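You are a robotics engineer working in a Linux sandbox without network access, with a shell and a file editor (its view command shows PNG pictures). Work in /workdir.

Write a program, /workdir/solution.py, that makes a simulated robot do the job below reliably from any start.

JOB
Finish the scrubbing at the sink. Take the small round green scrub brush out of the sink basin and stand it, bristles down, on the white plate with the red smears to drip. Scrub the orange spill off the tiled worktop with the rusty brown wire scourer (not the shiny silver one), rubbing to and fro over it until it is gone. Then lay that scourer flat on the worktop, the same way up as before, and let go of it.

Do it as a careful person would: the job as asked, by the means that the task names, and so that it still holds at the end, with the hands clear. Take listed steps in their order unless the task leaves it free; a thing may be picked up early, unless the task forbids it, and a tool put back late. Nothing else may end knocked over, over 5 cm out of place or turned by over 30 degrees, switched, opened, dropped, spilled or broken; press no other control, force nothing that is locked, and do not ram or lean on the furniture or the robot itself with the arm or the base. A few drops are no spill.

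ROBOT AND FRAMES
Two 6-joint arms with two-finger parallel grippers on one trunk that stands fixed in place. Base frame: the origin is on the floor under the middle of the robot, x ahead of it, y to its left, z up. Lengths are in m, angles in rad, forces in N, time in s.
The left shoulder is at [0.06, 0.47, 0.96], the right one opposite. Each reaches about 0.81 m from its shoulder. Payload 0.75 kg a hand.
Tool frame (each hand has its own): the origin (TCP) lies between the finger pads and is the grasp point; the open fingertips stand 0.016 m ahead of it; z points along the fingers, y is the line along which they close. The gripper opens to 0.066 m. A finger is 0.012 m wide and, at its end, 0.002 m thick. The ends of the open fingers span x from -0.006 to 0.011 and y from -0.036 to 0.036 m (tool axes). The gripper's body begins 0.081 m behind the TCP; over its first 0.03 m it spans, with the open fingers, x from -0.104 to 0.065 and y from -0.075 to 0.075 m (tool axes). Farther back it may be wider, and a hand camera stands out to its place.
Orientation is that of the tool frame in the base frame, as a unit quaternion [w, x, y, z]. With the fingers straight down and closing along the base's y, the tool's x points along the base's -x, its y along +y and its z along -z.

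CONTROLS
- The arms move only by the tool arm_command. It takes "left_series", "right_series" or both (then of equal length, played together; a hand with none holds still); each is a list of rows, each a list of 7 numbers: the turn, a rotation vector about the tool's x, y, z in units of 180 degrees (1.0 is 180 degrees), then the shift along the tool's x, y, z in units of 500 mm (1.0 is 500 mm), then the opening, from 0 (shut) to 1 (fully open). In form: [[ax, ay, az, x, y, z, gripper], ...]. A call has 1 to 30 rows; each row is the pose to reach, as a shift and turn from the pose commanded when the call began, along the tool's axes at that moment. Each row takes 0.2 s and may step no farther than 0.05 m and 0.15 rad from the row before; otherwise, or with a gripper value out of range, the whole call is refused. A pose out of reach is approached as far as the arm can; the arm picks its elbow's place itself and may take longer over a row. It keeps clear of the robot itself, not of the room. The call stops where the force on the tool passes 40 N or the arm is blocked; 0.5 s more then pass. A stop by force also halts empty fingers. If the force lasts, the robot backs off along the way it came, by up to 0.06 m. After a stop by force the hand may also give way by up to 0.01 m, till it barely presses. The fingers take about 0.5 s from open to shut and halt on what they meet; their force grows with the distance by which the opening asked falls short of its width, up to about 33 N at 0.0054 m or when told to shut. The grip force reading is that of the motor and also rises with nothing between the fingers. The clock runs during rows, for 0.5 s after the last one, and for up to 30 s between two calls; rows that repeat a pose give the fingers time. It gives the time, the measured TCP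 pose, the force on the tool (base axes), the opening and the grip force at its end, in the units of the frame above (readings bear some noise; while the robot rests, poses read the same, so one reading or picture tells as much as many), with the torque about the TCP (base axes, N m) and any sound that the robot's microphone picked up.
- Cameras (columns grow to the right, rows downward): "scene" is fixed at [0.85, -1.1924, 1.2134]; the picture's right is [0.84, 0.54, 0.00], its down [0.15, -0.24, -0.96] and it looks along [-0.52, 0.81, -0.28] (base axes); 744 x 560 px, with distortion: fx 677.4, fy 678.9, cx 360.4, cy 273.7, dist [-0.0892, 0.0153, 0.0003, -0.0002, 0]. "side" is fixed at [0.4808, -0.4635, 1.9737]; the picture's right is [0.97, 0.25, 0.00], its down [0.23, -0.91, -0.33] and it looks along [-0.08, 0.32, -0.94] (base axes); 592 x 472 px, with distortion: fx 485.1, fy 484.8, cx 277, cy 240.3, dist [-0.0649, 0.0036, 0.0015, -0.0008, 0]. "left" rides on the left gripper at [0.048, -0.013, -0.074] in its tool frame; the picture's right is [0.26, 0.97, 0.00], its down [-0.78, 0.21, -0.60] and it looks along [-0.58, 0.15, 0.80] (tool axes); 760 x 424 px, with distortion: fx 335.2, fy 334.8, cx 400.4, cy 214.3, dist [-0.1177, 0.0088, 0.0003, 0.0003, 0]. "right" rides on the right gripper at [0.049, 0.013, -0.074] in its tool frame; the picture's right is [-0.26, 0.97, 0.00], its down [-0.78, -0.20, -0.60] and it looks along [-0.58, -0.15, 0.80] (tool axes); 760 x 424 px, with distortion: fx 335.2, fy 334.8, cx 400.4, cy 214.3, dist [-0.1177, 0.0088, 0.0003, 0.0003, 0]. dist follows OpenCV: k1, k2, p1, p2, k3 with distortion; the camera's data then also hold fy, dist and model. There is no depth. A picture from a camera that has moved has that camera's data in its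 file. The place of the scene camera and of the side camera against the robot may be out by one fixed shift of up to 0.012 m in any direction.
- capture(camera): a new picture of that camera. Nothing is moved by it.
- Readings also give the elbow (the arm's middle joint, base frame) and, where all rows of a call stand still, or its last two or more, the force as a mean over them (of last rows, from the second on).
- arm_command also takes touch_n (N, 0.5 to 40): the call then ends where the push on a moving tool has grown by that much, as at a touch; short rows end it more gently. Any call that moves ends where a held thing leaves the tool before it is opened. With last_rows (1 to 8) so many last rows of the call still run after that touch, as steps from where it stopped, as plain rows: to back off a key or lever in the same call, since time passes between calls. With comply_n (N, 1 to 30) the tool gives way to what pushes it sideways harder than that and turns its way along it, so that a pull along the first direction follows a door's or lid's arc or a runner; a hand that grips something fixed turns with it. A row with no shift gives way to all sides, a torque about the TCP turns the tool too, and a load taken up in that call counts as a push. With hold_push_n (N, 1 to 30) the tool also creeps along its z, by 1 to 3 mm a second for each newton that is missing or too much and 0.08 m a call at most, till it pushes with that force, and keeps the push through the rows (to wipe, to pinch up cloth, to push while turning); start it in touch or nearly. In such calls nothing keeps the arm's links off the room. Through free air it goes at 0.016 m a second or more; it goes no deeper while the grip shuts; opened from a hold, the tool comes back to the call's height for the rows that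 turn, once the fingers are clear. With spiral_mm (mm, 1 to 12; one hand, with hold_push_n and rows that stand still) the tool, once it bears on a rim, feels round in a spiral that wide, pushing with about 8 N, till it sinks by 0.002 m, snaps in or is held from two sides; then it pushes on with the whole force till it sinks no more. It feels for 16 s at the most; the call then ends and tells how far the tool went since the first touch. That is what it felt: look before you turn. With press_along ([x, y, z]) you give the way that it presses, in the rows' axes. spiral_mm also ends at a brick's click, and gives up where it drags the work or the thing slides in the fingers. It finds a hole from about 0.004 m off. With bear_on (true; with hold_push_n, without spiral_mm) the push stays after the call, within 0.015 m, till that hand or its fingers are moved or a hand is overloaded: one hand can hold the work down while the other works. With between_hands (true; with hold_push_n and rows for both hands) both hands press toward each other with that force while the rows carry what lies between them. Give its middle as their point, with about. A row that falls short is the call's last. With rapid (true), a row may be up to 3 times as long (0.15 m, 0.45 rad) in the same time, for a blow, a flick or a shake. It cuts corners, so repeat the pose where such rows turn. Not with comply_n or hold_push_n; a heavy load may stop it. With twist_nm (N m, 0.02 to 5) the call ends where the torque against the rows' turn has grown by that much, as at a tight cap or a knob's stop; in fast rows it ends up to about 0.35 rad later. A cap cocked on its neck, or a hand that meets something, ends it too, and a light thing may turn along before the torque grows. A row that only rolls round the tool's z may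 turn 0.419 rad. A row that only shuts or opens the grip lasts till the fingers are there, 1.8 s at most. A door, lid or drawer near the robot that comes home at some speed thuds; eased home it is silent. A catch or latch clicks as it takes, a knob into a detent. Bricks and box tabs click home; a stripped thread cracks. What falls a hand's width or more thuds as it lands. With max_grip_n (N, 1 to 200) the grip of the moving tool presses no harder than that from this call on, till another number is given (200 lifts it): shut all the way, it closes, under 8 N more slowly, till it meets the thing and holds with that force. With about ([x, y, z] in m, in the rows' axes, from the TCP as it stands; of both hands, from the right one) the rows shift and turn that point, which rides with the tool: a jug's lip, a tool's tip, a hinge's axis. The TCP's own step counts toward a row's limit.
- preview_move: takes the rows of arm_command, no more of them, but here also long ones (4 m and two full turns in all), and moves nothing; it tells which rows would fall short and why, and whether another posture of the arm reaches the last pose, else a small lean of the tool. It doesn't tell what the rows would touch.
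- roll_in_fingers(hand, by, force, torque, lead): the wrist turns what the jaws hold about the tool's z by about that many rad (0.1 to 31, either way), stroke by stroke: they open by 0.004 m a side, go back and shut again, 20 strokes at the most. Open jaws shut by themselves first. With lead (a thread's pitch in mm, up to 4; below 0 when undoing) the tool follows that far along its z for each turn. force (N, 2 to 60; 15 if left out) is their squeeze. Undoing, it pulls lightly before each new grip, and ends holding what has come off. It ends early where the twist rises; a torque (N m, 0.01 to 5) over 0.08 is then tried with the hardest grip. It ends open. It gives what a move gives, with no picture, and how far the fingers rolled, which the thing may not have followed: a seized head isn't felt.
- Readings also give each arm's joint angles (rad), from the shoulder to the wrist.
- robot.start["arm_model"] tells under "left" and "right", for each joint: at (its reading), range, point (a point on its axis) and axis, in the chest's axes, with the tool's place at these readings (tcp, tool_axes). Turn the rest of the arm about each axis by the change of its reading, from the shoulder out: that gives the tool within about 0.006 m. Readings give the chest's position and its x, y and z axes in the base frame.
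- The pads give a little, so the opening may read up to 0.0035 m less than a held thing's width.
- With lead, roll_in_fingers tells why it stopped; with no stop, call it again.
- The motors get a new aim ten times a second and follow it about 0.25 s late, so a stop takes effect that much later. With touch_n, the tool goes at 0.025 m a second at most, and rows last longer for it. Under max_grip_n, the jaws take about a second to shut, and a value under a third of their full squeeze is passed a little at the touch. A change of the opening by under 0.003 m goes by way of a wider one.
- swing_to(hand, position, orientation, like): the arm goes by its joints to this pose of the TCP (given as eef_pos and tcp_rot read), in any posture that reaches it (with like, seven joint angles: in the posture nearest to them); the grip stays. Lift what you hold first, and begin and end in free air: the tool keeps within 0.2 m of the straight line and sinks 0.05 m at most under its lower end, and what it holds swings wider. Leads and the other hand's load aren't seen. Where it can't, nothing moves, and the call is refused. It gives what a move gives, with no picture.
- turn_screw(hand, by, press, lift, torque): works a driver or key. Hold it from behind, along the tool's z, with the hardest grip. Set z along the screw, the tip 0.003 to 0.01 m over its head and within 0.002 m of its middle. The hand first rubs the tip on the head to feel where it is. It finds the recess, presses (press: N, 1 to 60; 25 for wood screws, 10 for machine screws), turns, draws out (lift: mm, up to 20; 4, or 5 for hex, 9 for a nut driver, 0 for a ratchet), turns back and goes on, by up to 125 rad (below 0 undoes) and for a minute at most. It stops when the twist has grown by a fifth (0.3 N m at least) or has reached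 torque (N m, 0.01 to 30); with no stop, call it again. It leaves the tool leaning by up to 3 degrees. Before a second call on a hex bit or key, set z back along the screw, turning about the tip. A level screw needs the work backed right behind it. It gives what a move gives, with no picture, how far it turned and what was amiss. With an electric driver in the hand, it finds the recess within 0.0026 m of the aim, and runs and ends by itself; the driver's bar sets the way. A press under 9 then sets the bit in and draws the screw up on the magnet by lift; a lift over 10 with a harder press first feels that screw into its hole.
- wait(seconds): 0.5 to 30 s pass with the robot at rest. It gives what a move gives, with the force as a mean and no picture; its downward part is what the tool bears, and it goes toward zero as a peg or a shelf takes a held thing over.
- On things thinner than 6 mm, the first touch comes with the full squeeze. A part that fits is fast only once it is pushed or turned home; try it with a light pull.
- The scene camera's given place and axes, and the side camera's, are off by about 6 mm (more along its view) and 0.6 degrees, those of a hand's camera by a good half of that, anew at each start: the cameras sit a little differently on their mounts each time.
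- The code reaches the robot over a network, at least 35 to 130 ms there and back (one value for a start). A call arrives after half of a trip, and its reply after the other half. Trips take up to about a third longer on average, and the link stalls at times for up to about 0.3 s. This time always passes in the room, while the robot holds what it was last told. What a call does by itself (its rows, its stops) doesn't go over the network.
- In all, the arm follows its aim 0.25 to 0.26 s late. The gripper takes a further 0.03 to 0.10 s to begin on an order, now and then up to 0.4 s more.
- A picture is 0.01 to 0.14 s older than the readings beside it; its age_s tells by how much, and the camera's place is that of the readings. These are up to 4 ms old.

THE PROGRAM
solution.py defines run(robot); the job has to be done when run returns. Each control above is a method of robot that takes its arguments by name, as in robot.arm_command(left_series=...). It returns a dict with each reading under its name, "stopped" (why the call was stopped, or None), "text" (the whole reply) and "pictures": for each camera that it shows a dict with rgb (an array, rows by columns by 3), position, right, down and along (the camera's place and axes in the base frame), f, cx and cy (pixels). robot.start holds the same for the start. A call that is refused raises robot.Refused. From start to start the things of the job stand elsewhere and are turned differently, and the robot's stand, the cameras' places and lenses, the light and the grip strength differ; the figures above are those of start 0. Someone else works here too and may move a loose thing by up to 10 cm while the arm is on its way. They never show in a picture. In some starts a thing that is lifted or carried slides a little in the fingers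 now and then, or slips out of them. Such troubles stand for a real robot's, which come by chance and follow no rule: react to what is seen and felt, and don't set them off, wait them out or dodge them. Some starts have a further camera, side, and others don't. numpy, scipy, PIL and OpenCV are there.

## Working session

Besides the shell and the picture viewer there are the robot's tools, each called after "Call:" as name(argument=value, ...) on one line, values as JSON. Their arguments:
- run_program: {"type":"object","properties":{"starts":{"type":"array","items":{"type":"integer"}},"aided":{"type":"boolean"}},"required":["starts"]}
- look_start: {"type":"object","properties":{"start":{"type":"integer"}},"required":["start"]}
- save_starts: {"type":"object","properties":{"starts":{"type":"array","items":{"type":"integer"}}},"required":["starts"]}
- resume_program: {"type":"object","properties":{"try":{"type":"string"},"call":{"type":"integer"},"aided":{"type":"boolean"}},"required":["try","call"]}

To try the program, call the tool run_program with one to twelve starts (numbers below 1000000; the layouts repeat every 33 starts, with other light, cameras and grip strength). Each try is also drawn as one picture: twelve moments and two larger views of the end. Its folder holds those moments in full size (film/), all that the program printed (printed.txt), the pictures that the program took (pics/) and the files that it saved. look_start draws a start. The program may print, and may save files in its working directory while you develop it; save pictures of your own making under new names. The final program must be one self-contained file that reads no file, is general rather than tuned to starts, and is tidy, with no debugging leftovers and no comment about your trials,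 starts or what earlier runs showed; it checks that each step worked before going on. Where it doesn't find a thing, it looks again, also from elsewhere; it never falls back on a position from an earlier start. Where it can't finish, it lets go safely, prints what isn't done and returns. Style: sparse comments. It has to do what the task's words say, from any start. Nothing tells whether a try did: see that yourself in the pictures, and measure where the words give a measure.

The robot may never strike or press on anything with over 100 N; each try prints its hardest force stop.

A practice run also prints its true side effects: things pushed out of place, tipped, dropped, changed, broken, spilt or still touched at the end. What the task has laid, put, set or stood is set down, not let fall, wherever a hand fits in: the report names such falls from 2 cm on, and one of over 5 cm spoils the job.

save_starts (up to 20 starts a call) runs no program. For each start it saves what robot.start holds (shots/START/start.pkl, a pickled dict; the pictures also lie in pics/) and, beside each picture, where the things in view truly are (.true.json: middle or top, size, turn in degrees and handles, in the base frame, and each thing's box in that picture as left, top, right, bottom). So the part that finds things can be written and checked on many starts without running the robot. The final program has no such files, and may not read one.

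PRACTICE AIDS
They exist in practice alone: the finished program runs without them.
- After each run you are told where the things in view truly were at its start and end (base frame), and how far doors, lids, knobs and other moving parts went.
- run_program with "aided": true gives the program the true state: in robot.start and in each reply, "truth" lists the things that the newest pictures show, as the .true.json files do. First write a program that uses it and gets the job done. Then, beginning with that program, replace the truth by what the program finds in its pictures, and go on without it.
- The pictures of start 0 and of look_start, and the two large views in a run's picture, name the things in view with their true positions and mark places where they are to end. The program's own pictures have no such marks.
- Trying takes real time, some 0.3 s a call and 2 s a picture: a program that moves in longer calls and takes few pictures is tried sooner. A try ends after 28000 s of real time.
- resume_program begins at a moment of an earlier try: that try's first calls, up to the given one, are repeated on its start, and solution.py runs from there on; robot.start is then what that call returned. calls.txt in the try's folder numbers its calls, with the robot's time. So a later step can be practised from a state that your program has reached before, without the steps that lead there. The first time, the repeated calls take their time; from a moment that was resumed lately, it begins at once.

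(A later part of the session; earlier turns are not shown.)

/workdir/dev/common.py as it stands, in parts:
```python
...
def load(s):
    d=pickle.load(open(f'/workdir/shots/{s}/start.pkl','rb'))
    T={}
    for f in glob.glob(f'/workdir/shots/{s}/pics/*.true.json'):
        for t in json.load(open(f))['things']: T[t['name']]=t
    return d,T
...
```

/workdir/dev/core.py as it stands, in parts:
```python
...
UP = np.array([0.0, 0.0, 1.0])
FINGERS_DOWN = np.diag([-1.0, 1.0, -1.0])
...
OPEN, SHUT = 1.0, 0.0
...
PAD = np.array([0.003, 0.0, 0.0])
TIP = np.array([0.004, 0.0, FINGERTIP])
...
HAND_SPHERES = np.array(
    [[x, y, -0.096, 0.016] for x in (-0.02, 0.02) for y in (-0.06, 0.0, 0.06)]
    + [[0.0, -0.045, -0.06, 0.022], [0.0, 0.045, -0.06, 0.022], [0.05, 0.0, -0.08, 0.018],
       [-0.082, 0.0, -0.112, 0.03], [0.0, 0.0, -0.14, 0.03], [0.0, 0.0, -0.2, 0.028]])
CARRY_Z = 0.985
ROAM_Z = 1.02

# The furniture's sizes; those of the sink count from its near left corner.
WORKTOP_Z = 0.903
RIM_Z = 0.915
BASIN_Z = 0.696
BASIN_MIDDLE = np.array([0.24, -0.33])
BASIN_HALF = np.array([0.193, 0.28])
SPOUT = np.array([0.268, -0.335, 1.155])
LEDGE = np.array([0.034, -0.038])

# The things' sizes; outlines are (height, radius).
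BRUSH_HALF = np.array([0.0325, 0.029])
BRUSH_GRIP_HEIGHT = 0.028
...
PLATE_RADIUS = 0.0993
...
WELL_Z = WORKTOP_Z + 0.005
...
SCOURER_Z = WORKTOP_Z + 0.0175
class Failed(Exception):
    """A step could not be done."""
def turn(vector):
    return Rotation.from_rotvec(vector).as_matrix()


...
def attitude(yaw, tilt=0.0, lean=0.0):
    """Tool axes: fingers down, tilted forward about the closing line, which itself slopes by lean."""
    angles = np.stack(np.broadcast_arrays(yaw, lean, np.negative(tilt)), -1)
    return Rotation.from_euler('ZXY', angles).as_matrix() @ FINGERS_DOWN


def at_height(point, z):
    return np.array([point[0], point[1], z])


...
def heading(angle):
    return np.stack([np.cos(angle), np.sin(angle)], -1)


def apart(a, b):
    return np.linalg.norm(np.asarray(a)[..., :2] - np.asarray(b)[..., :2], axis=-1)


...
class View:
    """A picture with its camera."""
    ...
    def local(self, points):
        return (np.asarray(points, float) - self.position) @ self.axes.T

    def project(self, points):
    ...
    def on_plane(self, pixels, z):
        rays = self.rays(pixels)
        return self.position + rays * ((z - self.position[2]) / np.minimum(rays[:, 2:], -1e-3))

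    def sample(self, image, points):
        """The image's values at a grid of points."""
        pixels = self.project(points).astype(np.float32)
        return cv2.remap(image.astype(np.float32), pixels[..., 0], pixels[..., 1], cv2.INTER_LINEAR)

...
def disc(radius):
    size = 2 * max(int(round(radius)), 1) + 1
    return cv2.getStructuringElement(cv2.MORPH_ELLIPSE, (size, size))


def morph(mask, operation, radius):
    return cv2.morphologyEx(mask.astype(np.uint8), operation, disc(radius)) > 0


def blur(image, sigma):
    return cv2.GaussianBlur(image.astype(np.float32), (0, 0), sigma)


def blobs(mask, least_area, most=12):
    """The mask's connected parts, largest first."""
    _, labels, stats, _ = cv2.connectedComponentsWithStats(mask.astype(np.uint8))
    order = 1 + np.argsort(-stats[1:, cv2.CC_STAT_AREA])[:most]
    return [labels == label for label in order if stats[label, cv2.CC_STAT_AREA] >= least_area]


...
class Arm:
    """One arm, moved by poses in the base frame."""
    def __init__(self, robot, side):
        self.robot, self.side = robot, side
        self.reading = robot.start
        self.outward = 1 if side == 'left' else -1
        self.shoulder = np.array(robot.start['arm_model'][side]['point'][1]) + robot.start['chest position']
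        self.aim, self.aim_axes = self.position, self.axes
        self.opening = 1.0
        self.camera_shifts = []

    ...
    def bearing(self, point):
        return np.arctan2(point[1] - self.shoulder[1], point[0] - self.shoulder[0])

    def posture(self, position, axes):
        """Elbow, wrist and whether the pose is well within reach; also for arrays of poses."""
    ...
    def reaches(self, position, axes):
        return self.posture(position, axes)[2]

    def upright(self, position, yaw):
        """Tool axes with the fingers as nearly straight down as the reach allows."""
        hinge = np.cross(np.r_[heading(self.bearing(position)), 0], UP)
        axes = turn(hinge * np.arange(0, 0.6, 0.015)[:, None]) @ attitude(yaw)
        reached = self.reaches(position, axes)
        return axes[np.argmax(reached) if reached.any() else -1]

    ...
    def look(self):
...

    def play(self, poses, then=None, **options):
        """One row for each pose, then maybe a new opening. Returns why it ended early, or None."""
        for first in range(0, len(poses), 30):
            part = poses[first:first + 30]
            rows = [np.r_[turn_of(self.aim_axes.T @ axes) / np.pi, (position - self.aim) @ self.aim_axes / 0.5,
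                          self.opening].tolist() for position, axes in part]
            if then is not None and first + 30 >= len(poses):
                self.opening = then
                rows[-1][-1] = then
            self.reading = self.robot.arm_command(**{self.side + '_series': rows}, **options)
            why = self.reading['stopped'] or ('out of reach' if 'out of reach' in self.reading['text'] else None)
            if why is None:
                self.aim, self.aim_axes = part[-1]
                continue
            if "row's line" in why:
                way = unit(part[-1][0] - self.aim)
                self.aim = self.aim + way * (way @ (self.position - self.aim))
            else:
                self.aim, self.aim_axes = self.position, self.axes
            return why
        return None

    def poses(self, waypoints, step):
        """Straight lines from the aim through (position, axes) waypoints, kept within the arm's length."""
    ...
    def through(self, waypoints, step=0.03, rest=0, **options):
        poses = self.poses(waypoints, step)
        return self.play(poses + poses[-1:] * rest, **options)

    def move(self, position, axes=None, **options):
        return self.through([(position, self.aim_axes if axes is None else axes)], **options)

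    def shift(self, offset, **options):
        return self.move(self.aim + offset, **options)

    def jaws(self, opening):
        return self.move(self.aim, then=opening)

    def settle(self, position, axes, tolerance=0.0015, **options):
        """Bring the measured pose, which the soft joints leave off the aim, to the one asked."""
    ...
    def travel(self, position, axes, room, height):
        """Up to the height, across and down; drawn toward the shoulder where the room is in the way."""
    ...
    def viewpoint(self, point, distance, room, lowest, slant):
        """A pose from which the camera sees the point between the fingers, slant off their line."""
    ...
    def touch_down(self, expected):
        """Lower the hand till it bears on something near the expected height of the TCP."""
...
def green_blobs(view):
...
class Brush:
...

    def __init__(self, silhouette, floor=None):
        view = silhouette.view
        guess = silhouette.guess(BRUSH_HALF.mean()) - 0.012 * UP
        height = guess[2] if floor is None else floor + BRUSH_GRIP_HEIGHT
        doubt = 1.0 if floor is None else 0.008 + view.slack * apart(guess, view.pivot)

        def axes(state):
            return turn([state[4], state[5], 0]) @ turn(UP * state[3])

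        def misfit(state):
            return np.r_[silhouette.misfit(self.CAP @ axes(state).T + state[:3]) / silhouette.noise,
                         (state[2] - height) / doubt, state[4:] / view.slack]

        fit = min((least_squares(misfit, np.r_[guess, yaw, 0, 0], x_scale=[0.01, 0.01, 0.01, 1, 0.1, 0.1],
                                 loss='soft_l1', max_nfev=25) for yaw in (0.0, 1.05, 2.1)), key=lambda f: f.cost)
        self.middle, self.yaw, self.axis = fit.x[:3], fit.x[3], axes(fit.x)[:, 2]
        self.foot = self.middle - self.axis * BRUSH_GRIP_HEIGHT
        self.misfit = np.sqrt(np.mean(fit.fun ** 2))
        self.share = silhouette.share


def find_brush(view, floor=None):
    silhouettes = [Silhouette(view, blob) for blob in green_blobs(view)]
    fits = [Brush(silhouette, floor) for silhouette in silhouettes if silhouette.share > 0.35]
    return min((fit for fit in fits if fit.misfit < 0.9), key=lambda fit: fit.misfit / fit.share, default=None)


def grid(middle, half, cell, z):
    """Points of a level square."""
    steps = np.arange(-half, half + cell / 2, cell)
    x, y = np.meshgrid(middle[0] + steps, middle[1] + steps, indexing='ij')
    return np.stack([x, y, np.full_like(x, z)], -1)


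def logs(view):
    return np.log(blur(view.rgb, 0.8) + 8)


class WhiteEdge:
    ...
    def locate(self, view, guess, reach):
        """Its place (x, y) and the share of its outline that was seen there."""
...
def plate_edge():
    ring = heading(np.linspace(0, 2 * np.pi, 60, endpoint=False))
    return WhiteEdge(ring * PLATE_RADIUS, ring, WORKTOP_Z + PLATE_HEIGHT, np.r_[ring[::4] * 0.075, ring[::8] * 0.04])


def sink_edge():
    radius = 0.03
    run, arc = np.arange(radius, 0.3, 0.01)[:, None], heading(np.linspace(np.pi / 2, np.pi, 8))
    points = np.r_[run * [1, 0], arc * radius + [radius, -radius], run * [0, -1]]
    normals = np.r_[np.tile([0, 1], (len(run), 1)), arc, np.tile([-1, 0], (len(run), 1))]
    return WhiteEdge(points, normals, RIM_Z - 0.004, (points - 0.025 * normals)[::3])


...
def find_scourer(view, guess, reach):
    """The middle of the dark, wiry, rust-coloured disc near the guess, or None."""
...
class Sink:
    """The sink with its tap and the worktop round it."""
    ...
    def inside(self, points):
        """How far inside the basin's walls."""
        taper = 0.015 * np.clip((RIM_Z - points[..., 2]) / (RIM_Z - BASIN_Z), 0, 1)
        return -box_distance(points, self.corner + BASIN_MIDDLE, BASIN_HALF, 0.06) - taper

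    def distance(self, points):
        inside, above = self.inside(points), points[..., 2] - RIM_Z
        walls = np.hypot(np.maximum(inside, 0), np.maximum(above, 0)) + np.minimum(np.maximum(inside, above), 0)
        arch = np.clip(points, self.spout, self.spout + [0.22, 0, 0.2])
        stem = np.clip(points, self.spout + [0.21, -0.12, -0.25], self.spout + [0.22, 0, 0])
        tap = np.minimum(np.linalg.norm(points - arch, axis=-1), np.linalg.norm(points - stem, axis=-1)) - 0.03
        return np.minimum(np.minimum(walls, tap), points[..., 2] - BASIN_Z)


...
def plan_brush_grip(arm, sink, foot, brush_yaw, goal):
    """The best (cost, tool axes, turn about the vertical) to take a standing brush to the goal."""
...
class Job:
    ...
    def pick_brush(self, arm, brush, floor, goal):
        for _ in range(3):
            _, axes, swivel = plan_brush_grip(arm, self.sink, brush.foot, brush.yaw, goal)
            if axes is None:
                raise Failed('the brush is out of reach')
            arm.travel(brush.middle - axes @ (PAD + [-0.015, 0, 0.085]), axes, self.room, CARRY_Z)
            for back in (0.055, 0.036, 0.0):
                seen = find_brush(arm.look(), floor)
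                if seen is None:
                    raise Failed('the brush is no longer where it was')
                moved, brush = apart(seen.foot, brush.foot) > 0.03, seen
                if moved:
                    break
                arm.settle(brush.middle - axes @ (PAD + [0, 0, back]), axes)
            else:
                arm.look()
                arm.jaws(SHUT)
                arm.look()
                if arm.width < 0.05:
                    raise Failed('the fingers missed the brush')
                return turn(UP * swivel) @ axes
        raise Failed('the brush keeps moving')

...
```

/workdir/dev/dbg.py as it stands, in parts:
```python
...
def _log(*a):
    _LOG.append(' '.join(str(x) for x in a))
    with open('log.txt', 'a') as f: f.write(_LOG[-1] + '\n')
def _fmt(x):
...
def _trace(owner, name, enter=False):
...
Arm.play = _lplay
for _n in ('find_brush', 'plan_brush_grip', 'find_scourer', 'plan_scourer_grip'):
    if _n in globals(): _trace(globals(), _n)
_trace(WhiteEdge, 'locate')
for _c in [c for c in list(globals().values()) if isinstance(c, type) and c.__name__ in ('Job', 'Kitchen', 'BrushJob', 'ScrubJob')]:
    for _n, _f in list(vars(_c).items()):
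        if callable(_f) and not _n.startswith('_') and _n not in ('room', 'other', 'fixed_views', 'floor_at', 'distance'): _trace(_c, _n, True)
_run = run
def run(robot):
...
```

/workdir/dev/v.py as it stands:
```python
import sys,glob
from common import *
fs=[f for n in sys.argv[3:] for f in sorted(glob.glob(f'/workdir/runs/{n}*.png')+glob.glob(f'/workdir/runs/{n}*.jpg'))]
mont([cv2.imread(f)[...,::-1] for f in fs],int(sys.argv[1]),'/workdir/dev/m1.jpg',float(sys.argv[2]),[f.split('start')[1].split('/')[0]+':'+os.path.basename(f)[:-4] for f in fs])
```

```bash
cd /workdir && mkdir -p old && cp -r src old/src1 && rm src/50_job.py && python3 - <<'P'
import re
def sub(f,a,b):
    s=open(f).read(); assert a in s,(f,a); open(f,'w').write(s.replace(a,b,1))
sub('src/00_head.py',"LEDGE = np.array([0.034, -0.038])\n","LEDGE = np.array([0.034, -0.038])\nFRONT_EDGE = -0.14\nFRONT_STEP = np.array([-0.05, 0.095])\n")
sub('src/40_plan.py',"    def distance(self, points):",'''    def margin(self, places):
        """How far places on the worktop lie from its front edge and from the sink."""
        x, y = np.moveaxis(places[..., :2] - self.corner, -1, 0)
        step = np.hypot(np.maximum(x - FRONT_STEP[0], 0), np.maximum(y - FRONT_STEP[1], 0))
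        return np.minimum(np.minimum(x - FRONT_EDGE, y), step)

    def distance(self, points):''')
open('src/40_plan.py','a').write('''

def plan_release(holder, helper, sink, plate, near, shared):
    """Where to lay the scourer, and the yaw at which the helper can reach in between the holder's fingers."""
    places = grid(near, 0.12, 0.01, SCOURER_Z).reshape(-1, 1, 3)
    swivels = np.arange(-0.8, 0.81, 0.1)
    yaws = helper.bearing(near) + swivels
    pin, aside = attitude(yaws, PIN_TILT), attitude(yaws, -ASIDE_TILT)
    tips = places + 0.02 * UP - pin @ TIP
    reached = (holder.reaches(places + 0.03 * UP, attitude(yaws)) & holder.reaches(places - 0.06 * aside[..., 2], aside)
               & helper.reaches(tips, pin) & helper.reaches(tips - 0.05 * pin[..., 2], pin))
    if shared:
        reached &= helper.reaches(places + 0.08 * UP, attitude(helper.bearing(near)))
    stretch = np.linalg.norm(helper.posture(tips, pin)[1] - helper.shoulder, axis=-1)
    cost = ((apart(places, near) / 0.08) ** 2 + ((swivels + 0.15 * holder.outward) / 0.5) ** 2
            + (np.maximum(0.085 - sink.margin(places), 0) / 0.015) ** 2 + (np.maximum(stretch - 0.54, 0) / 0.02) ** 2
            + (np.maximum(PLATE_RADIUS + 0.075 - apart(places, plate), 0) / 0.01) ** 2)
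    cost[~reached] = np.inf
    place, yaw = np.unravel_index(np.argmin(cost), cost.shape)
    if not reached[place, yaw]:
        raise Failed('there is no place for the scourer that both hands reach')
    return places[place, 0, :2], yaws[yaw]


def polar(places, middle):
    """Radius and angle round the middle; the angle is zero on the robot's side."""
    x, y = np.moveaxis(middle - places[..., :2], -1, 0)
    return np.hypot(x, y), np.arctan2(y, x)


def plan_strokes(cells, sink, plate):
    """Strokes to and fro over the cells, in lanes that curve round the plate."""
    radii, angles = polar(cells, plate)
    inner = max(radii.min() + 0.015, PLATE_RADIUS + 0.04)
    outer = max(radii.max() - 0.02, inner)
    for radius in np.linspace(outer, inner, int(np.ceil((outer - inner) / 0.03)) + 1):
        lane = angles[np.abs(np.maximum(radii, inner) - radius) < 0.04]
        if len(lane):
            middle, half = (lane.min() + lane.max()) / 2, max(np.ptp(lane) / 2, 0.03 / radius)
            arc = plate - radius * heading(middle + np.linspace(-half, half, 40))
            arc = arc[sink.margin(arc) > 0.012]
            arc[:, 1] = np.maximum(arc[:, 1], sink.corner[1] + 0.035)
            if len(arc):
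                yield from (arc[0], arc[-1]) * 2 + (arc[0],)
''')
sub('src/00_head.py',"ROAM_Z = 1.02\n","ROAM_Z = 1.02\nPIN_TILT, ASIDE_TILT = 0.97, 0.47\n")
sub('src/30_brush.py','''    def __init__(self, silhouette, floor=None):''','''    def __init__(self, silhouette, floor):''')
sub('src/20_arm.py','''        self.opening = 1.0
''','''        self.opening = OPEN
''')
sub('src/20_arm.py','''        poses = self.poses(waypoints, step)
        return self.play(poses + poses[-1:] * rest, **options)
''','''        poses = self.poses(waypoints, step)
        return self.play(poses + poses[-1:] * rest, **options)
''')
P
cat > src/50_kitchen.py <<'P'
class Kitchen:
    """The two arms, and where they have found the sink, the plate and the spill."""

    def __init__(self, robot):
        self.robot = robot
        self.left, self.right = Arm(robot, 'left'), Arm(robot, 'right')
        self.worker = self.helper = None
        self.sink = self.plate = self.spill = self.lookout = None

    def room(self, points):
        if self.sink is None:
            return np.minimum(points[..., 2] - RIM_Z, np.maximum(0.58 - points[..., 0], 1.12 - points[..., 2]))
        return self.sink.distance(points)

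    def fixed_views(self):
        for camera in ('side', 'scene'):
            if camera in self.robot.start['pictures']:
                yield View(self.robot.capture(camera=camera)['pictures'][camera])

    def other(self, arm):
        return self.right if arm is self.left else self.left

    def nearer(self, place):
        return min((self.left, self.right), key=lambda arm: apart(arm.shoulder, place))

    def park(self, arm):
        place = at_height(arm.shoulder + [0.25, 0, 0], 1.08)
        if apart(arm.position, place) > 0.03:
            arm.travel(place, attitude(0), self.room, ROAM_Z)

    def make_way(self, arm):
        other = self.other(arm)
        if other.outward * (other.shoulder[1] - other.position[1]) > 0.05:
            self.park(other)

    def look_at(self, arm, point, distance, lowest=ROAM_Z):
        pose = arm.viewpoint(point, distance, self.room, lowest, 0.47)
        self.make_way(arm)
        arm.travel(*pose, self.room, lowest)
        return arm.look()

    def seek_white(self, arm, edge, guesses, distance, name):
        for guess in guesses:
            for _ in range(3):
                view = self.look_at(arm, at_height(guess, RIM_Z), distance)
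                place, share = edge.locate(view, guess, 0.3)
                if share > 0.45 and apart(place, guess) < 0.05:
                    return place, view
                if share < 0.2:
                    break
                guess = place
        raise Failed(f'the {name} was not found')

    def find_sink(self, guesses, distance):
        corner, view = self.seek_white(self.right, sink_edge(), guesses, distance, 'sink')
        self.sink = Sink(corner)
        return view

    def find_plate(self):
        guesses = self.plate + np.array([[0, 0], [-0.08, 0.05], [0, -0.08]])
        self.plate, view = self.seek_white(self.worker, plate_edge(), guesses, 0.24, 'plate')
        return view

    def overlook(self):
        """The helper's picture from its lookout, and where the plate seems to be in it."""
        for rise in (0.0, 0.04):
            position, axes = self.lookout
            self.helper.travel(position - rise * axes[:, 2], axes, self.room, ROAM_Z)
            view = self.helper.look()
            view.hidden |= self.worker.cover(view)
            plate, share = plate_edge().locate(view, self.plate, 0.15)
            if share > 0.25:
                return view, plate
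        raise Failed('the plate is not in sight')

    def survey(self):
        self.park(self.left)
        ahead = np.array([[0.42, -0.1], [0.42, -0.3], [0.42, 0.1]])
        hints = (sink_edge().locate(view, ahead[0], 0.35)[0] for view in self.fixed_views())
        view = self.find_sink(itertools.chain(hints, ahead), 0.3)
        self.plate, _ = plate_edge().locate(view, self.sink.corner + [0.15, 0.2], 0.3)
        self.worker = self.nearer(self.plate - [0, 0.02])
        self.helper = self.other(self.worker)
        guess = Spill(view, self.plate).middle
        for place in (guess, self.plate - [0.15, 0], self.plate + [0, 0.15]):
            def room(points):
                return np.minimum(self.room(points), np.minimum(apart(points, place), apart(points, self.plate)) - 0.12)

            between = at_height((place + self.plate) / 2, WORKTOP_Z)
            self.lookout = self.helper.viewpoint(between, 0.38, room, 1.09, 0.7)
            self.make_way(self.helper)
            view, self.plate = self.overlook()
            self.spill = Spill(view, self.plate)
            if self.spill.contrast > 0.08 and self.spill.whole:
                return
        raise Failed('the spill was not found')
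P
cat > src/60_brushjob.py <<'P'
class BrushJob:
    """From the basin to the plate, by way of the sink's corner where one grip can't do it."""

    def __init__(self, kitchen):
        self.kitchen = kitchen

    def hints(self):
        sink = self.kitchen.sink
        for view in self.kitchen.fixed_views():
            for blob in green_blobs(view):
                point = view.on_plane(np.argwhere(blob).mean(0)[::-1], BASIN_Z + 0.04)[0]
                if sink.inside(point) > -0.03:
                    yield point
        for quarter in ([-1, 1], [1, 1], [-1, -1], [1, -1]):
            yield at_height(sink.corner + BASIN_MIDDLE + 0.5 * BASIN_HALF * quarter, BASIN_Z + 0.04)
        for offset in ([0, 0], [-0.15, -0.1], [-0.1, 0.15]):
            yield at_height(self.kitchen.plate + offset, WORKTOP_Z + 0.04)

    def seek(self, expected):
        kitchen = self.kitchen
        for point in itertools.chain(expected, self.hints()):
            deep = point[2] < WORKTOP_Z
            try:
                view = kitchen.look_at(kitchen.right if deep else kitchen.worker, point, 0.36 if deep else 0.24,
                                       CARRY_Z if deep else ROAM_Z)
            except Failed:
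                continue
            brush = find_brush(view, BASIN_Z) or find_brush(view, WELL_Z)
            if brush is not None:
                return brush
        raise Failed('the brush was not found')

    def choose(self, brush):
        """The arm to take it with, and whether it goes straight to the plate."""
        kitchen = self.kitchen
        well = at_height(kitchen.plate, WELL_Z)
        direct = plan_brush_grip(kitchen.worker, kitchen.sink, brush.foot, brush.yaw, well)[0]
        relayed = plan_brush_grip(kitchen.right, kitchen.sink, brush.foot, brush.yaw, kitchen.sink.ledge)[0]
        if direct < relayed + 3 or (brush.foot[2] > WORKTOP_Z - 0.05 and np.isfinite(direct)):
            return kitchen.worker, True
        return kitchen.right, False

    def pick(self, arm, brush, goal):
        """Returns the tool axes in which to set it down."""
        kitchen = self.kitchen
        floor = BASIN_Z if brush.foot[2] < WORKTOP_Z - 0.05 else WELL_Z
        kitchen.make_way(arm)
        for _ in range(3):
            _, axes, swivel = plan_brush_grip(arm, kitchen.sink, brush.foot, brush.yaw, goal)
            if axes is None:
                raise Failed('the brush is out of reach')
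            arm.travel(brush.middle - axes @ (PAD + [-0.015, 0, 0.085]), axes, kitchen.room, CARRY_Z)
            for back in (0.055, 0.036, 0.0):
                seen = find_brush(arm.look(), floor)
                if seen is None:
                    raise Failed('the brush is no longer where it was')
                moved, brush = apart(seen.foot, brush.foot) > 0.03, seen
                if moved:
                    break
                arm.settle(brush.middle - axes @ (PAD + [0, 0, back]), axes)
            else:
                arm.jaws(SHUT)
                self.check_hold(arm)
                return turn(UP * swivel) @ axes
        raise Failed('the brush keeps moving')

    def check_hold(self, arm):
        if arm.width < 0.048:
            raise Failed('the brush is not in the fingers')

    def carry(self, arm, goal, axes):
        grip = goal + UP * BRUSH_GRIP_HEIGHT - axes @ PAD
        arm.travel(at_height(grip, CARRY_Z), axes, self.kitchen.room, CARRY_Z)
        self.check_hold(arm)
        arm.settle(grip + 0.028 * UP, axes, 0.004)
        self.check_hold(arm)

    def centre_over_plate(self, arm, axes):
        kitchen = self.kitchen
        for _ in range(3):
            view, plate = kitchen.overlook()
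            view.hidden &= ~arm.cover(view)
            held = arm.position + arm.axes @ PAD
            brush = find_brush(view, held[2] - BRUSH_GRIP_HEIGHT)
            offset = plate - (held if brush is None else brush.middle)[:2]
            if np.linalg.norm(offset) < 0.012:
                return
            kitchen.plate = held[:2] + offset
            self.carry(arm, at_height(kitchen.plate, WELL_Z), axes)

    def put(self, arm, floor):
        arm.look()
        landed = arm.touch_down(floor + BRUSH_GRIP_HEIGHT)
        self.check_hold(arm)
        if not landed:
            raise Failed('the brush met nothing to stand on')
        self.let_go(arm)

    def let_go(self, arm):
        arm.jaws(OPEN)
        arm.shift(-arm.aim_axes[:, 2] * 0.07, step=0.012)

    def stands(self):
        view = self.kitchen.find_plate()
        brush = find_brush(view, WELL_Z)
        return brush is not None and apart(brush.foot, self.kitchen.plate) < 0.04

    def do(self):
        kitchen, expected = self.kitchen, []
        for _ in range(7):
            brush = self.seek(expected)
            arm, direct = self.choose(brush)
            goal = at_height(kitchen.plate, WELL_Z) if direct else kitchen.sink.ledge
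            try:
                expected = [brush.middle]
                axes = self.pick(arm, brush, goal)
                expected = []
                self.carry(arm, goal, axes)
                expected = [goal + UP * BRUSH_GRIP_HEIGHT]
                if direct:
                    self.centre_over_plate(arm, axes)
                self.put(arm, goal[2])
            except Failed as trouble:
                print(f'Trying again: {trouble}.')
                self.let_go(arm)
                continue
            if direct and self.stands():
                return
        raise Failed('the brush would not stand on the plate')
P
cat > src/70_scrubjob.py <<'P'
class ScrubJob:
    """The scourer is wider than the open jaws: they are pushed down over it, and it is held down to get them off."""

    def __init__(self, kitchen):
        self.kitchen = kitchen
        self.level = None

    def seek(self, expected):
        kitchen = self.kitchen
        around = kitchen.sink.corner + np.array([[0.04, 0.33], [-0.02, 0.15], [0.1, 0.5], [0.25, 0.35]])
        for place in [*expected, *around]:
            view = kitchen.look_at(kitchen.nearer(place), at_height(place, SCOURER_Z), 0.3)
            scourer = find_scourer(view, place, 0.22)
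            if scourer is not None:
                return scourer
        raise Failed('the rusty scourer was not found')

    def grip(self, arm, scourer):
        kitchen = self.kitchen
        axes = arm.upright(scourer + 0.05 * UP, -arm.outward * np.pi / 2)

        def over(height):
            return at_height(scourer, WORKTOP_Z + height) - axes @ TIP

        kitchen.make_way(arm)
        arm.travel(over(0.07), axes, kitchen.room, ROAM_Z)
        for _ in range(5):
            scourer = find_scourer(arm.look(), scourer, 0.12)
            if scourer is None:
                raise Failed('the scourer is no longer where it was')
            if apart(arm.position, over(0)) < 0.0025 and arm.position[2] < over(0.055)[2]:
                break
            arm.settle(over(0.046), axes, 0.002)
            arm.through([(arm.aim + 0.02 * UP, arm.aim_axes), (arm.aim - 0.005 * UP, arm.aim_axes)])
        arm.shift(over(0.012) - arm.position, step=0.015)
        arm.shift(over(-0.006) - arm.position, step=0.01)
        self.level = arm.position[2]
        arm.jaws(SHUT)
        self.check_hold(arm)
        arm.look()

    def check_hold(self, arm):
        if arm.width < 0.012:
            raise Failed('the scourer is not in the fingers')

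    def sweep(self, arm, place, height, yaw=None):
        """Take the scourer to a place along an arc round the plate, by default lying across that arc."""
        plate = self.kitchen.plate
        (radius, angle), (last_radius, last_angle) = polar(arm.aim, plate), polar(place, plate)
        first_yaw = np.arctan2(-arm.aim_axes[1, 0], -arm.aim_axes[0, 0])
        count = int(np.ceil(apart(arm.aim, place) / 0.025)) + 1
        course = np.linspace([radius, angle, first_yaw], [last_radius, last_angle, last_angle if yaw is None else yaw], count + 1)
        places = [(at_height(plate - r * heading(a), self.level + height), y) for r, a, y in course]
        arm.through([(place, arm.upright(place, y)) for place, y in places])
        self.check_hold(arm)

    def rub(self, arm, cells):
        kitchen = self.kitchen
        for count, place in enumerate(plan_strokes(cells, kitchen.sink, kitchen.plate)):
            self.sweep(arm, place, -0.003 if count else 0.025)
            if count % 5 in (1, 4):
                next(kitchen.fixed_views())

    def residue(self, arm):
        """What the helper still sees of the spill, with the scourer at either end of it in turn."""
        kitchen = self.kitchen
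        found = []
        for side in (-1, 1):
            self.sweep(arm, kitchen.spill.middle + [0, 0.06 * side], 0.012, 0.0)
            view, plate = kitchen.overlook()
            found.append(kitchen.spill.residue(view, plate, arm.position) + kitchen.plate - plate)
        return np.concatenate(found)

    def lay(self, arm, shared=False):
        kitchen = self.kitchen
        helper = kitchen.other(arm)
        place, yaw = plan_release(arm, helper, kitchen.sink, kitchen.plate, kitchen.spill.middle, shared)
        kitchen.make_way(arm)
        self.sweep(arm, place, 0.025, yaw)
        arm.move(at_height(place, self.level - 0.004), step=0.012)
        arm.jaws(OPEN)
        aside, pin = attitude(yaw, -ASIDE_TILT), attitude(yaw, PIN_TILT)
        arm.move(at_height(place, self.level - 0.002), aside)
        middle = arm.position + arm.axes @ PAD
        pinning = at_height(middle[:2] + 0.004 * heading(yaw), WORKTOP_Z + 0.029) - pin @ TIP
        helper.travel(pinning - 0.07 * pin[:, 2] + 0.02 * UP, pin, kitchen.room, ROAM_Z)
        helper.jaws(0.3)
        helper.move(pinning + 0.012 * UP, step=0.02)
        helper.settle(pinning, pin, 0.003)
        helper.look()
        arm.shift(-0.065 * aside[:, 2], step=0.012)
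        arm.look()
        arm.shift(-0.06 * aside[:, 2])
        helper.shift(0.06 * UP, step=0.015, then=OPEN)
        return place

    def do(self):
        kitchen, arm = self.kitchen, self.kitchen.worker
        scourer = self.seek([])
        if not arm.reaches(scourer + 0.06 * UP, attitude(arm.bearing(scourer))):
            self.grip(kitchen.helper, scourer)
            scourer = self.seek([self.lay(kitchen.helper, shared=True)])
        self.grip(arm, scourer)
        cells = kitchen.spill.cells + kitchen.plate - kitchen.spill.plate
        for _ in range(2):
            self.rub(arm, cells)
            cells = self.residue(arm)
            if len(cells) == 0:
                break
        self.seek([self.lay(arm)])
P
cat > src/33_spill.py <<'P'
def yellow_map(view, points):
    """How yellow the worktop is at a grid of points, and where that was seen."""
    colour = logs(view)
    yellow = view.sample(colour[..., 1] - colour[..., 2], points)
    red = view.sample(colour[..., 0] - colour[..., 1], points)
    seen = view.sample(~morph(view.hidden, cv2.MORPH_DILATE, 4), points) > 0.99
    return np.where(seen, np.minimum(blur(yellow, 0.7), 3 * red), 0), seen


class Spill:
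    """The broadest patch of orange on the worktop near the plate."""

    CELL = 0.002

    def __init__(self, view, plate):
        self.plate = plate
        self.points = grid(plate, 0.28, self.CELL, WORKTOP_Z)
        yellow, seen = yellow_map(view, self.points)
        body = cv2.erode(cv2.medianBlur(yellow, 5), disc(0.018 / self.CELL), borderValue=0)
        peak = np.unravel_index(np.argmax(body), body.shape)
        distance = apart(self.points, self.points[peak])
        self.surround = (distance > 0.09) & (distance < 0.16)
        tiles = np.median(np.r_[0, yellow[seen & self.surround]])
        self.contrast = np.median(yellow[distance < 0.018]) - tiles
        wet = morph(yellow > tiles + 0.5 * self.contrast, cv2.MORPH_OPEN, 1)
        self.wet = next((blob for blob in blobs(wet, 1) if blob[peak]), distance < 0.018)
        self.cells = self.points[self.wet][:, :2]
        self.middle = self.cells.mean(0)
        self.whole = seen[morph(self.wet, cv2.MORPH_DILATE, 4)].all()

    def residue(self, view, plate, scourer):
        """The places in and round it that are still orange."""
        yellow, seen = yellow_map(view, self.points)
        tiles = np.median(np.r_[0, yellow[seen & self.surround]])
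        wet = morph(yellow > tiles + 0.5 * self.contrast, cv2.MORPH_OPEN, 1)
        return self.points[wet & morph(self.wet, cv2.MORPH_DILATE, 0.01 / self.CELL)][:, :2]
P
cat > src/90_run.py <<'P'
def run(robot):
    kitchen = Kitchen(robot)
    kitchen.survey()
    BrushJob(kitchen).do()
    ScrubJob(kitchen).do()
    kitchen.park(kitchen.helper)
    kitchen.park(kitchen.worker)
P
python3 - <<'P'
def sub(f,a,b):
    s=open(f).read(); assert a in s,(f,a); open(f,'w').write(s.replace(a,b,1))
sub('/workdir/src/20_arm.py','''    def play(self,''','''    def cover(self, view):
        """The part of another camera's picture that this arm and what it holds may hide."""
        position, axes = self.position, self.axes
        elbow, wrist, _ = self.posture(position, axes)
        centres = np.r_[position + HAND_SPHERES[:, :3] @ axes.T, np.linspace(wrist, elbow, 12),
                        [position - 0.035 * axes[:, 2], position]]
        radii = np.r_[HAND_SPHERES[:, 3] + 0.012, np.full(12, 0.03), 0.045, 0.048]
        mask = np.zeros(view.hidden.shape, np.uint8)
        for pixel, depth, radius in zip(view.project(centres), view.local(centres)[:, 2], radii):
            if depth > 0.05:
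                cv2.circle(mask, pixel.astype(int).tolist(), int(view.focal[0] * radius / depth), 1, -1)
        return mask > 0

    def play(self,''')
sub('/workdir/dev/dbg.py',"not in ('room', 'other', 'fixed_views', 'floor_at', 'distance')","not in ('room', 'other', 'fixed_views', 'nearer', 'distance', 'hints', 'check_hold', 'make_way')")
sub('/workdir/dev/dbg.py',"'plan_scourer_grip')","'plan_release')")
sub('/workdir/dev/dbg.py',"_trace(WhiteEdge, 'locate')","""_trace(WhiteEdge, 'locate')
_si = Spill.__init__
def _sp(s, *a):
    _si(s, *a); _log('   == spill', _fmt(s.middle), 'contrast %.2f' % s.contrast, len(s.cells), s.whole)
Spill.__init__ = _sp""")
P
dev/build.sh dev/dbg.py && cat > dev/trel.py <<'P'
import pickle, numpy as np
from core import *
class R: start=pickle.load(open('/workdir/shots/9/start.pkl','rb'))
L,Rr=Arm(R,'left'),Arm(R,'right')
for P in ((0.55,-0.08),(0.55,0.12),(0.55,0.17),(0.55,0.22),(0.6,0.17)):
    P=np.array(P); sink=Sink(P+[-0.16,-0.145]); S=P+[-0.165,-0.005]
    for H,K,sh in ((L,Rr,True),(Rr,L,False)) if P[1]<0 else ((L,Rr,False),):
        pl,y=plan_release(H,K,sink,P,S,sh); print(P,H.side,(pl-P).round(3),np.degrees([y,y-K.bearing(pl),y-H.bearing(pl)]).round(),apart(pl,K.shoulder).round(3),apart(pl,H.shoulder).round(3),sink.margin(pl).round(3))
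    room=lambda p: np.minimum(sink.distance(p), np.minimum(apart(p,S),apart(p,P))-0.12)
    p,a=K.viewpoint(at_height((S+P)/2,WORKTOP_Z),0.38,room,1.09,0.7); print('   lookout',(p-at_height(P,0)).round(3),np.degrees(Rotation.from_matrix(a@FINGERS_DOWN).as_euler('ZXY')).round())
P
cd dev && python3 trel.py
```

```text
[ 0.55 -0.08] left [-0.215  0.065] [ 38. -20.  99.] 0.532 0.557 0.085
[ 0.55 -0.08] right [-0.175  0.025] [ -48.   11. -101.] 0.612 0.521 0.083
   lookout [-0.236  0.246  1.126] [-71.  -0. -11.]
[0.55 0.12] left [-0.175  0.025] [ 55.  -8. 101.] 0.691 0.453 0.083
   lookout [-0.229 -0.255  1.126] [ 72.   0. -11.]
[0.55 0.17] left [-0.225  0.025] [ 63.  -5. 109.] 0.716 0.382 0.075
   lookout [-0.219 -0.261  1.126] [ 75.   0. -11.]
[0.55 0.22] left [-0.145 -0.075] [ 59.  -2. 102.] 0.705 0.474 0.065
   lookout [-0.293 -0.234  1.096] [ 59.   0. -17.]
[0.6  0.17] left [-0.235  0.015] [ 59.  -6. 102.] 0.723 0.417 0.065
   lookout [-0.233 -0.253  1.126] [ 72.   0. -11.]
```

Call:
run_program(starts=[9,32], aided=true)

```text
start 9: the program ran to its end; ended at 92 s after 76 calls; force stops 0; side effects: none; picture: runs/021_start9/film.png
truly, at the start (base frame, m): palm scrub brush middle [0.501, -0.174, 0.723], turned 27.0 degrees; side plate middle [0.55, 0.12, 0.913], turned -90.0 degrees; worn rusty scourer middle [0.382, 0.295, 0.92], turned 27.0 degrees; cereal bowl middle [0.6, 0.5, 0.937], turned -90.0 degrees; dish brush middle [0.685, 0.275, 0.923], turned -86.0 degrees; top drawer middle [0.552, 0.32, 0.767], slid to 0.0 (shut 0.0, open 0.64); mug middle [0.785, 0.33, 0.95], turned -120.0 degrees; tumbler middle [0.76, 0.46, 0.949], turned -90.0 degrees; steel scourer middle [0.78, 0.17, 0.92], turned -90.0 degrees
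truly, at the end (base frame, m): palm scrub brush middle [0.578, 0.111, 0.936], turned -27.0 degrees; side plate middle [0.55, 0.12, 0.913], turned -90.0 degrees; worn rusty scourer middle [0.382, 0.295, 0.92], turned 27.0 degrees; dish brush middle [0.685, 0.275, 0.923], turned -86.0 degrees; steel scourer middle [0.78, 0.17, 0.92], turned -90.0 degrees; cream cleanser middle [0.89, 0.15, 1.006], turned -80.0 degrees; cream cleanser flip lid middle [0.89, 0.15, 1.113], turned to -0.0 degrees (shut 0.0, open 150.0); mug middle [0.785, 0.33, 0.95], turned -120.0 degrees; top drawer middle [0.552, 0.32, 0.767], slid to 0.0 (shut 0.0, open 0.64); spray bottle middle [0.895, 0.28, 1.038], turned -110.0 degrees
truly, parts that move: top drawer slides from 0 (shut) to 640 (open) mm: 0 at the start, 0 to 0 on the way, 0 at the end; tap spout turns from 0 (shut) to 55 (open) degrees: 0 at the start, 0 to 0 on the way, 0 at the end; cream cleanser flip lid turns from 0 (shut) to 150 (open) degrees: -0 at the start, -0 to -0 on the way, -0 at the end; spray bottle trigger turns from 0 (shut) to 20 (open) degrees: -0 at the start, -0 to -0 on the way, -0 at the end; second drawer slides from 0 (shut) to 640 (open) mm: 0 at the start, 0 to 0 on the way, 0 at the end
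tion.py", line 953, in stands
    view = self.kitchen.find_plate()
  File "solution.py", line 1122, in g
    try: r = f(*a, **k)
             ~^^^^^^^^^
  File "solution.py", line 812, in find_plate
    self.plate, view = self.seek_white(self.worker, plate_edge(), guesses, 0.24, 'plate')
                       ~~~~~~~~~~~~~~~^^^^^^^^^^^^^^^^^^^^^^^^^^^^^^^^^^^^^^^^^^^^^^^^^^^
  File "solution.py", line 1122, in g
    try: r = f(*a, **k)
             ~^^^^^^^^^
  File "solution.py", line 803, in seek_white
    raise Failed(f'the {name} was not found')
<run_path>.Failed: the plate was not found

real 245 s; failures: ['the plate was not found']

start 32: the program ran to its end; ended at 109 s after 74 calls; force stops 0; side effects: old scourer was dropped, not set down; worn rusty scourer was let fall 10 cm into its place; picture: runs/021_start32/film.png
truly, at the start (base frame, m): palm scrub brush middle [0.649, -0.415, 0.723], turned 32.0 degrees; side plate middle [0.55, -0.08, 0.913], turned -90.0 degrees; worn rusty scourer middle [0.393, 0.157, 0.92], turned 139.0 degrees; tiled worktop top [0.62, 0.57, 0.903], turned -90.0 degrees; top drawer middle [0.552, 0.12, 0.767], slid to 0.0 (shut 0.0, open 0.64); cereal bowl middle [0.6, 0.3, 0.937], turned -90.0 degrees; dish brush middle [0.685, 0.075, 0.923], turned -86.0 degrees
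truly, at the end (base frame, m): palm scrub brush middle [0.519, -0.058, 0.936], turned 39.0 degrees; side plate middle [0.55, -0.08, 0.913], turned -90.0 degrees; worn rusty scourer middle [0.284, 0.457, 1.052]; tiled worktop top [0.62, 0.57, 0.903], turned -90.0 degrees; rubber sink stopper middle [0.37, 0.55, 0.917], turned -90.0 degrees; top drawer middle [0.552, 0.12, 0.767], slid to 0.0 (shut 0.0, open 0.64); cereal bowl middle [0.6, 0.3, 0.937], turned -90.0 degrees; dish brush middle [0.685, 0.075, 0.923], turned -86.0 degrees; sponge middle [0.4, 0.75, 0.919], turned -90.0 degrees; tumbler middle [0.76, 0.26, 0.949], turned -90.0 degrees; mug middle [0.785, 0.13, 0.95], turned -120.0 degrees; steel scourer middle [0.78, -0.03, 0.92], turned -90.0 degrees; fork middle [0.745, 0.45, 0.914], turned -88.0 degrees
truly, parts that move: top drawer slides from 0 (shut) to 640 (open) mm: 0 at the start, 0 to 0 on the way, 0 at the end; tap spout turns from 0 (shut) to 55 (open) degrees: 0 at the start, 0 to 0 on the way, 0 at the end; temperature knob turns from 0 (shut) to 80 (open) degrees: -0 at the start, -0 to -0 on the way, -0 at the end; tap lever turns from 0 (shut) to 28 (open) degrees: 0 at the start, 0 to 0 on the way, 0 at the end; left sink cupboard door turns from 0 (shut) to 88 (open) degrees: 0 at the start, 0 to 0 on the way, 0 at the end; soap pump slides from 0 (shut) to 13 (open) mm: -0 at the start, -0 to -0 on the way, -0 at the end; second drawer slides from 0 (shut) to 640 (open) mm: 0 at the start, 0 to 0 on the way, 0 at the end; cream cleanser flip lid turns from 0 (shut) to 150 (open) degrees: -0 at the start, -0 to -0 on the way, -0 at the end
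n.py", line 1158, in run
    try: _run(_Proxy(robot))
         ~~~~^^^^^^^^^^^^^^^
  File "solution.py", line 1097, in run
    ScrubJob(kitchen).do()
    ~~~~~~~~~~~~~~~~~~~~^^
  File "solution.py", line 1122, in g
    try: r = f(*a, **k)
             ~^^^^^^^^^
  File "solution.py", line 1083, in do
    self.grip(arm, scourer)
    ~~~~~~~~~^^^^^^^^^^^^^^
  File "solution.py", line 1122, in g
    try: r = f(*a, **k)
             ~^^^^^^^^^
  File "solution.py", line 1010, in grip
    raise Failed('the scourer is no longer where it was')
<run_path>.Failed: the scourer is no longer where it was

real 343 s; failures: ['the scourer is no longer where it was']
```

```bash
cd /workdir && cat > dev/lg.sh <<'P'
#!/bin/bash
# lg.sh RUN from-pattern [to-pattern]
sed -n "/$2/,/${3:-Traceback}/p" runs/$1/log.txt | sed -n '/Traceback/q;p' | grep -v "^>> look_at\|== look_at\|== seek\|^>> sweep\|^>> seek_white\|== overlook\|^>> park" | sed "s/ F \[[^]]*, \([^]]*\)\]/ Fz \1/; s/('worn rusty', /S/; s/('palm scrub', /B/; s/, None)//; s/stopped in row/row/; s/ (left hand)//; s/ (right hand)//; s/, / /g; s/0\././g; s/the force on the tool changed.*/touch/; s/ middle=/ /; s/ axis=\[[^]]*\]//" | cut -c1-125
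P
dev/lg.sh 021_start32 '>> centre_over' | grep -v "^#[0-9]* [lr] n1 .*w .06"
```

```text
>> centre_over_plate right <y41 t20 l0>
>> overlook
#28 l n12 t42.2 [.2976 .1849 1.1267] <y-70 t12 l-0> lag [-2.9 5.2 1.1] Fz -7.4 w .066 .0  
#29 pic left B[.52 -.058 .96] 39.0) S[.393 .157 .92] 139.0)
   == locate ([.5194 -.0655] .5833)
   == find_brush None
>> put right .908
#30 pic right B[.519 -.058 .96] 39.0) S[.393 .157 .92] 139.0)
#31 r n24 t43.6 [.5227 -.0619 .9565] <y41 t19 l-0> lag [-.9 -2.8 5.5] Fz -8.4 w .0556 33.1 {'touch_n': 5} row 2: touch
#32 r n17 t44.7 [.5232 -.0614 .954] <y41 t19 l-0> lag [-.4 -2.3 48.0] Fz 1.1 w .0556 32.4 {'touch_n': 5} row 3: touch
#33 r n16 t45.7 [.5231 -.0616 .9512] <y41 t19 l-0> lag [-.5 -2.5 45.2] Fz 5.0 w .0556 32.4 {'touch_n': 5} row 2: touch
#34 r n16 t47.7 [.5233 -.0615 .9366] <y41 t20 l-0> lag [-.3 -2.4 3.6] Fz 3.5 w .0556 32.4 {'touch_n': 5} row 7: touch
#35 r n11 t48.7 [.5233 -.0615 .9366] <y41 t20 l-0> lag [-.3 -2.4 3.6] Fz -1.5 w .0556 32.3 {'touch_n': 5} row 2: touch
>> let_go right
#37 r n6 t51.5 [.5046 -.0758 .984] <y41 t18 l-0> lag [-.4 .6 -17.8] Fz -5.5 w .066 .1  
>> stands
>> find_plate
#38 l n12 t54.5 [.3054 .4721 1.0777] <y0 t0 l-1> lag [-4.6 2.0 -2.3] Fz 6.1 w .066 .1  
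#39 r n4 t55.9 [.4513 -.1056 1.0339] <y41 t9 l-1> lag [2.9 2.2 -7.1] Fz 7.8 w .066 .0  
#40 pic right B[.519 -.058 .936] 39.0) S[.393 .157 .92] 139.0)
   == locate ([.5424 -.0829] .6833)
   == find_plate View
   == find_brush Brush{middle=[.5154 -.0588 .9313] yaw=.8156 misfit=.1986 share=1}
   == stands True
>> do
>> seek ()
#41 r n13 t59.4 [.3129 -.4698 1.0967] <y0 t-0 l-1> lag [2.9 .1 16.7] Fz 6.5 w .066 .1  
#42 l n12 t62.5 [.3491 .1467 1.1258] <y-45 t-5 l-0> lag [-2.2 7.3 4.5] Fz -13.3 w .066 .1  
#43 pic left B[.519 -.058 .936] 39.0) S[.393 .157 .92] 139.0)
   == find_scourer [.3788 .1665 .9205]
>> grip left [.3788 .1665 .9205]
#44 l n10 t65.5 [.3758 .1651 .983] <y-89 t-1 l-1> lag [-3.0 2.6 -6.0] Fz 4.1 w .066 .0  
#45 pic left B[.519 -.058 .936] 39.0) S[.393 .157 .92] 139.0)
   == find_scourer [.3898 .1631 .9205]
#46 l n2 t66.5 [.3867 .1603 .9775] <y-90 t1 l1> lag [-6.0 3.8 6.5] Fz 1.6 w .066 .2  
#49 l n2 t69.1 [.3933 .1573 .9637] <y-90 t0 l0> lag [-2.6 3.6 8.9] Fz 6.1 w .066 .0  
#50 pic left B[.519 -.058 .936] 39.0) S[.393 .157 .92] 139.0)
   == find_scourer [.3916 .162 .9205]
#51 l n3 t7.4 [.3935 .1572 .9346] <y-90 t1 l1> lag [-.6 2.9 12.5] Fz 1.1 w .066 .1  
#52 l n3 t71.6 [.3942 .1519 .9228] <y-90 t2 l2> lag [2.0 -3.2 22.3] Fz 23.6 w .0655 .1  
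#53 l n1 t73.6 [.3818 .1509 .9203] <y-90 t2 l0> lag [-1.4 -4.2 19.8] Fz 23.0 w .0161 28.4 {'then': .0} 
#54 pic left B[.519 -.058 .936] 39.0) S[.378 .151 .936]
>> lay left
   == plan_release ([.3249 -.0188] .8207)
#55 l n29 t8.1 [.3261 -.0137 .9518] <y48 t-0 l-0> lag [1.2 5.1 4.0] Fz -5.9 w .014 26.5  
#56 l n3 t81.2 [.3259 -.015 .9247] <y48 t-0 l-0> lag [1.0 3.8 5.9] Fz 5.8 w .014 26.4  
#58 l n5 t84.0 [.3328 -.0137 .9253] <y48 t-26 l-1> lag [7.9 5.1 4.5] Fz 1.6 w .0655 .1  
#59 r n15 t87.8 [.2872 -.0646 1.019] <y47 t55 l-1> lag [.3 -1.6 15.1] Fz 6.0 w .066 .0  
#60 r n1 t88.9 [.287 -.0644 1.0166] <y47 t55 l-1> lag [.1 -1.4 12.7] Fz 3.8 w .0203 .0 {'then': .3} 
#61 r n4 t9.3 [.3215 -.0257 .9636] <y47 t54 l-1> lag [-4.8 -4.9 7.3] Fz 2.5 w .0203 .1  
#62 r n2 t91.3 [.3342 -.0202 .9538] <y46 t57 l0> lag [3.2 -4.4 16.7] Fz 7.9 w .0192 .0  
#63 r n1 t92.3 [.3309 -.0219 .9456] <y47 t56 l-0> lag [7.8 -5.5 18.0] Fz 6.5 w .0198 .0  
#64 r n1 t93.2 [.3297 -.0226 .944] <y46 t56 l-0> lag [11.2 -7.3 17.6] Fz 8.6 w .0195 .0  
#65 pic right B[.519 -.058 .936] 39.0) S[.323 -.043 .919]
#66 l n6 t95.0 [.3365 .0041 .9503] <y47 t-27 l3> lag [-8.5 1.4 -28.5] Fz -13.4 w .066 .1  
#67 pic left B[.519 -.058 .936] 39.0) S[.334 -.041 .928]
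#68 l n2 t96.1 [.363 .0247 1.011] <y48 t-27 l2> lag [-.5 2.1 -21.2] Fz -6.6 w .066 .1  
#69 r n4 t98.0 [.315 -.0194 .9716] <y49 t52 l-1> lag [-3.5 -4.1 -14.8] Fz -9.0 w .0655 .1 {'then': 1.0} 
   == lay [.3249 -.0188]
>> seek ([.3249 -.0188])
#70 l n16 t101.8 [.3052 .4705 1.0768] <y1 t-1 l-1> lag [-4.8 .4 -3.2] Fz 7.6 w .066 .1  
#71 r n11 t104.6 [.2618 -.0778 1.1224] <y59 t-1 l-1> lag [-2.1 1.2 8.4] Fz -14.3 w .0658 .0  
#72 pic right B[.519 -.058 .936] 39.0) S[.285 .458 1.053]
   == find_scourer [.5394 .258 .9205]
>> grip right [.5394 .258 .9205]
#73 r n19 t109.1 [.4364 .1069 .9516] <y86 t27 l-18> lag [-2.5 -1.6 8.3] Fz 6.1 w .0658 .0  
#74 pic right B[.519 -.058 .936] 39.0) S[.285 .457 1.052]
   == find_scourer None
!! grip the scourer is no longer where it was
!! do the scourer is no longer where it was
```

```bash
cd /workdir && ls runs/021_start32/pics/*.png runs/021_start9/pics/*.png | xargs -n1 basename | tr '\n' ' '
```

```text
000_left.png 000_right.png 000_scene.png 000_side.png 002_side.png 005_right.png 009_left.png 011_left.png 012_side.png 016_right.png 018_right.png 022_right.png 026_right.png 035_left.png 036_right.png 049_right.png 053_left.png 055_left.png 061_left.png 066_left.png 080_right.png 082_left.png 088_right.png 091_right.png 000_left.png 000_right.png 000_scene.png 000_side.png 002_side.png 004_right.png 007_right.png 008_side.png 010_right.png 013_right.png 017_right.png 022_right.png 030_right.png 039_left.png 042_left.png 045_left.png 047_left.png 057_right.png 062_right.png 063_left.png 072_left.png 074_left.png 076_left.png 079_left.png 081_left.png 083_left.png 086_left.png 088_left.png 090_left.png 
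```

```bash
cd /workdir && sed -i 's|s/0\\././g|s/\\b0\\././g|' dev/lg.sh && python3 dev/v.py 3 0.62 021_start32/pics/{009,011,035,036,061,066,080,082,088}_
```

```text
(no output)
```

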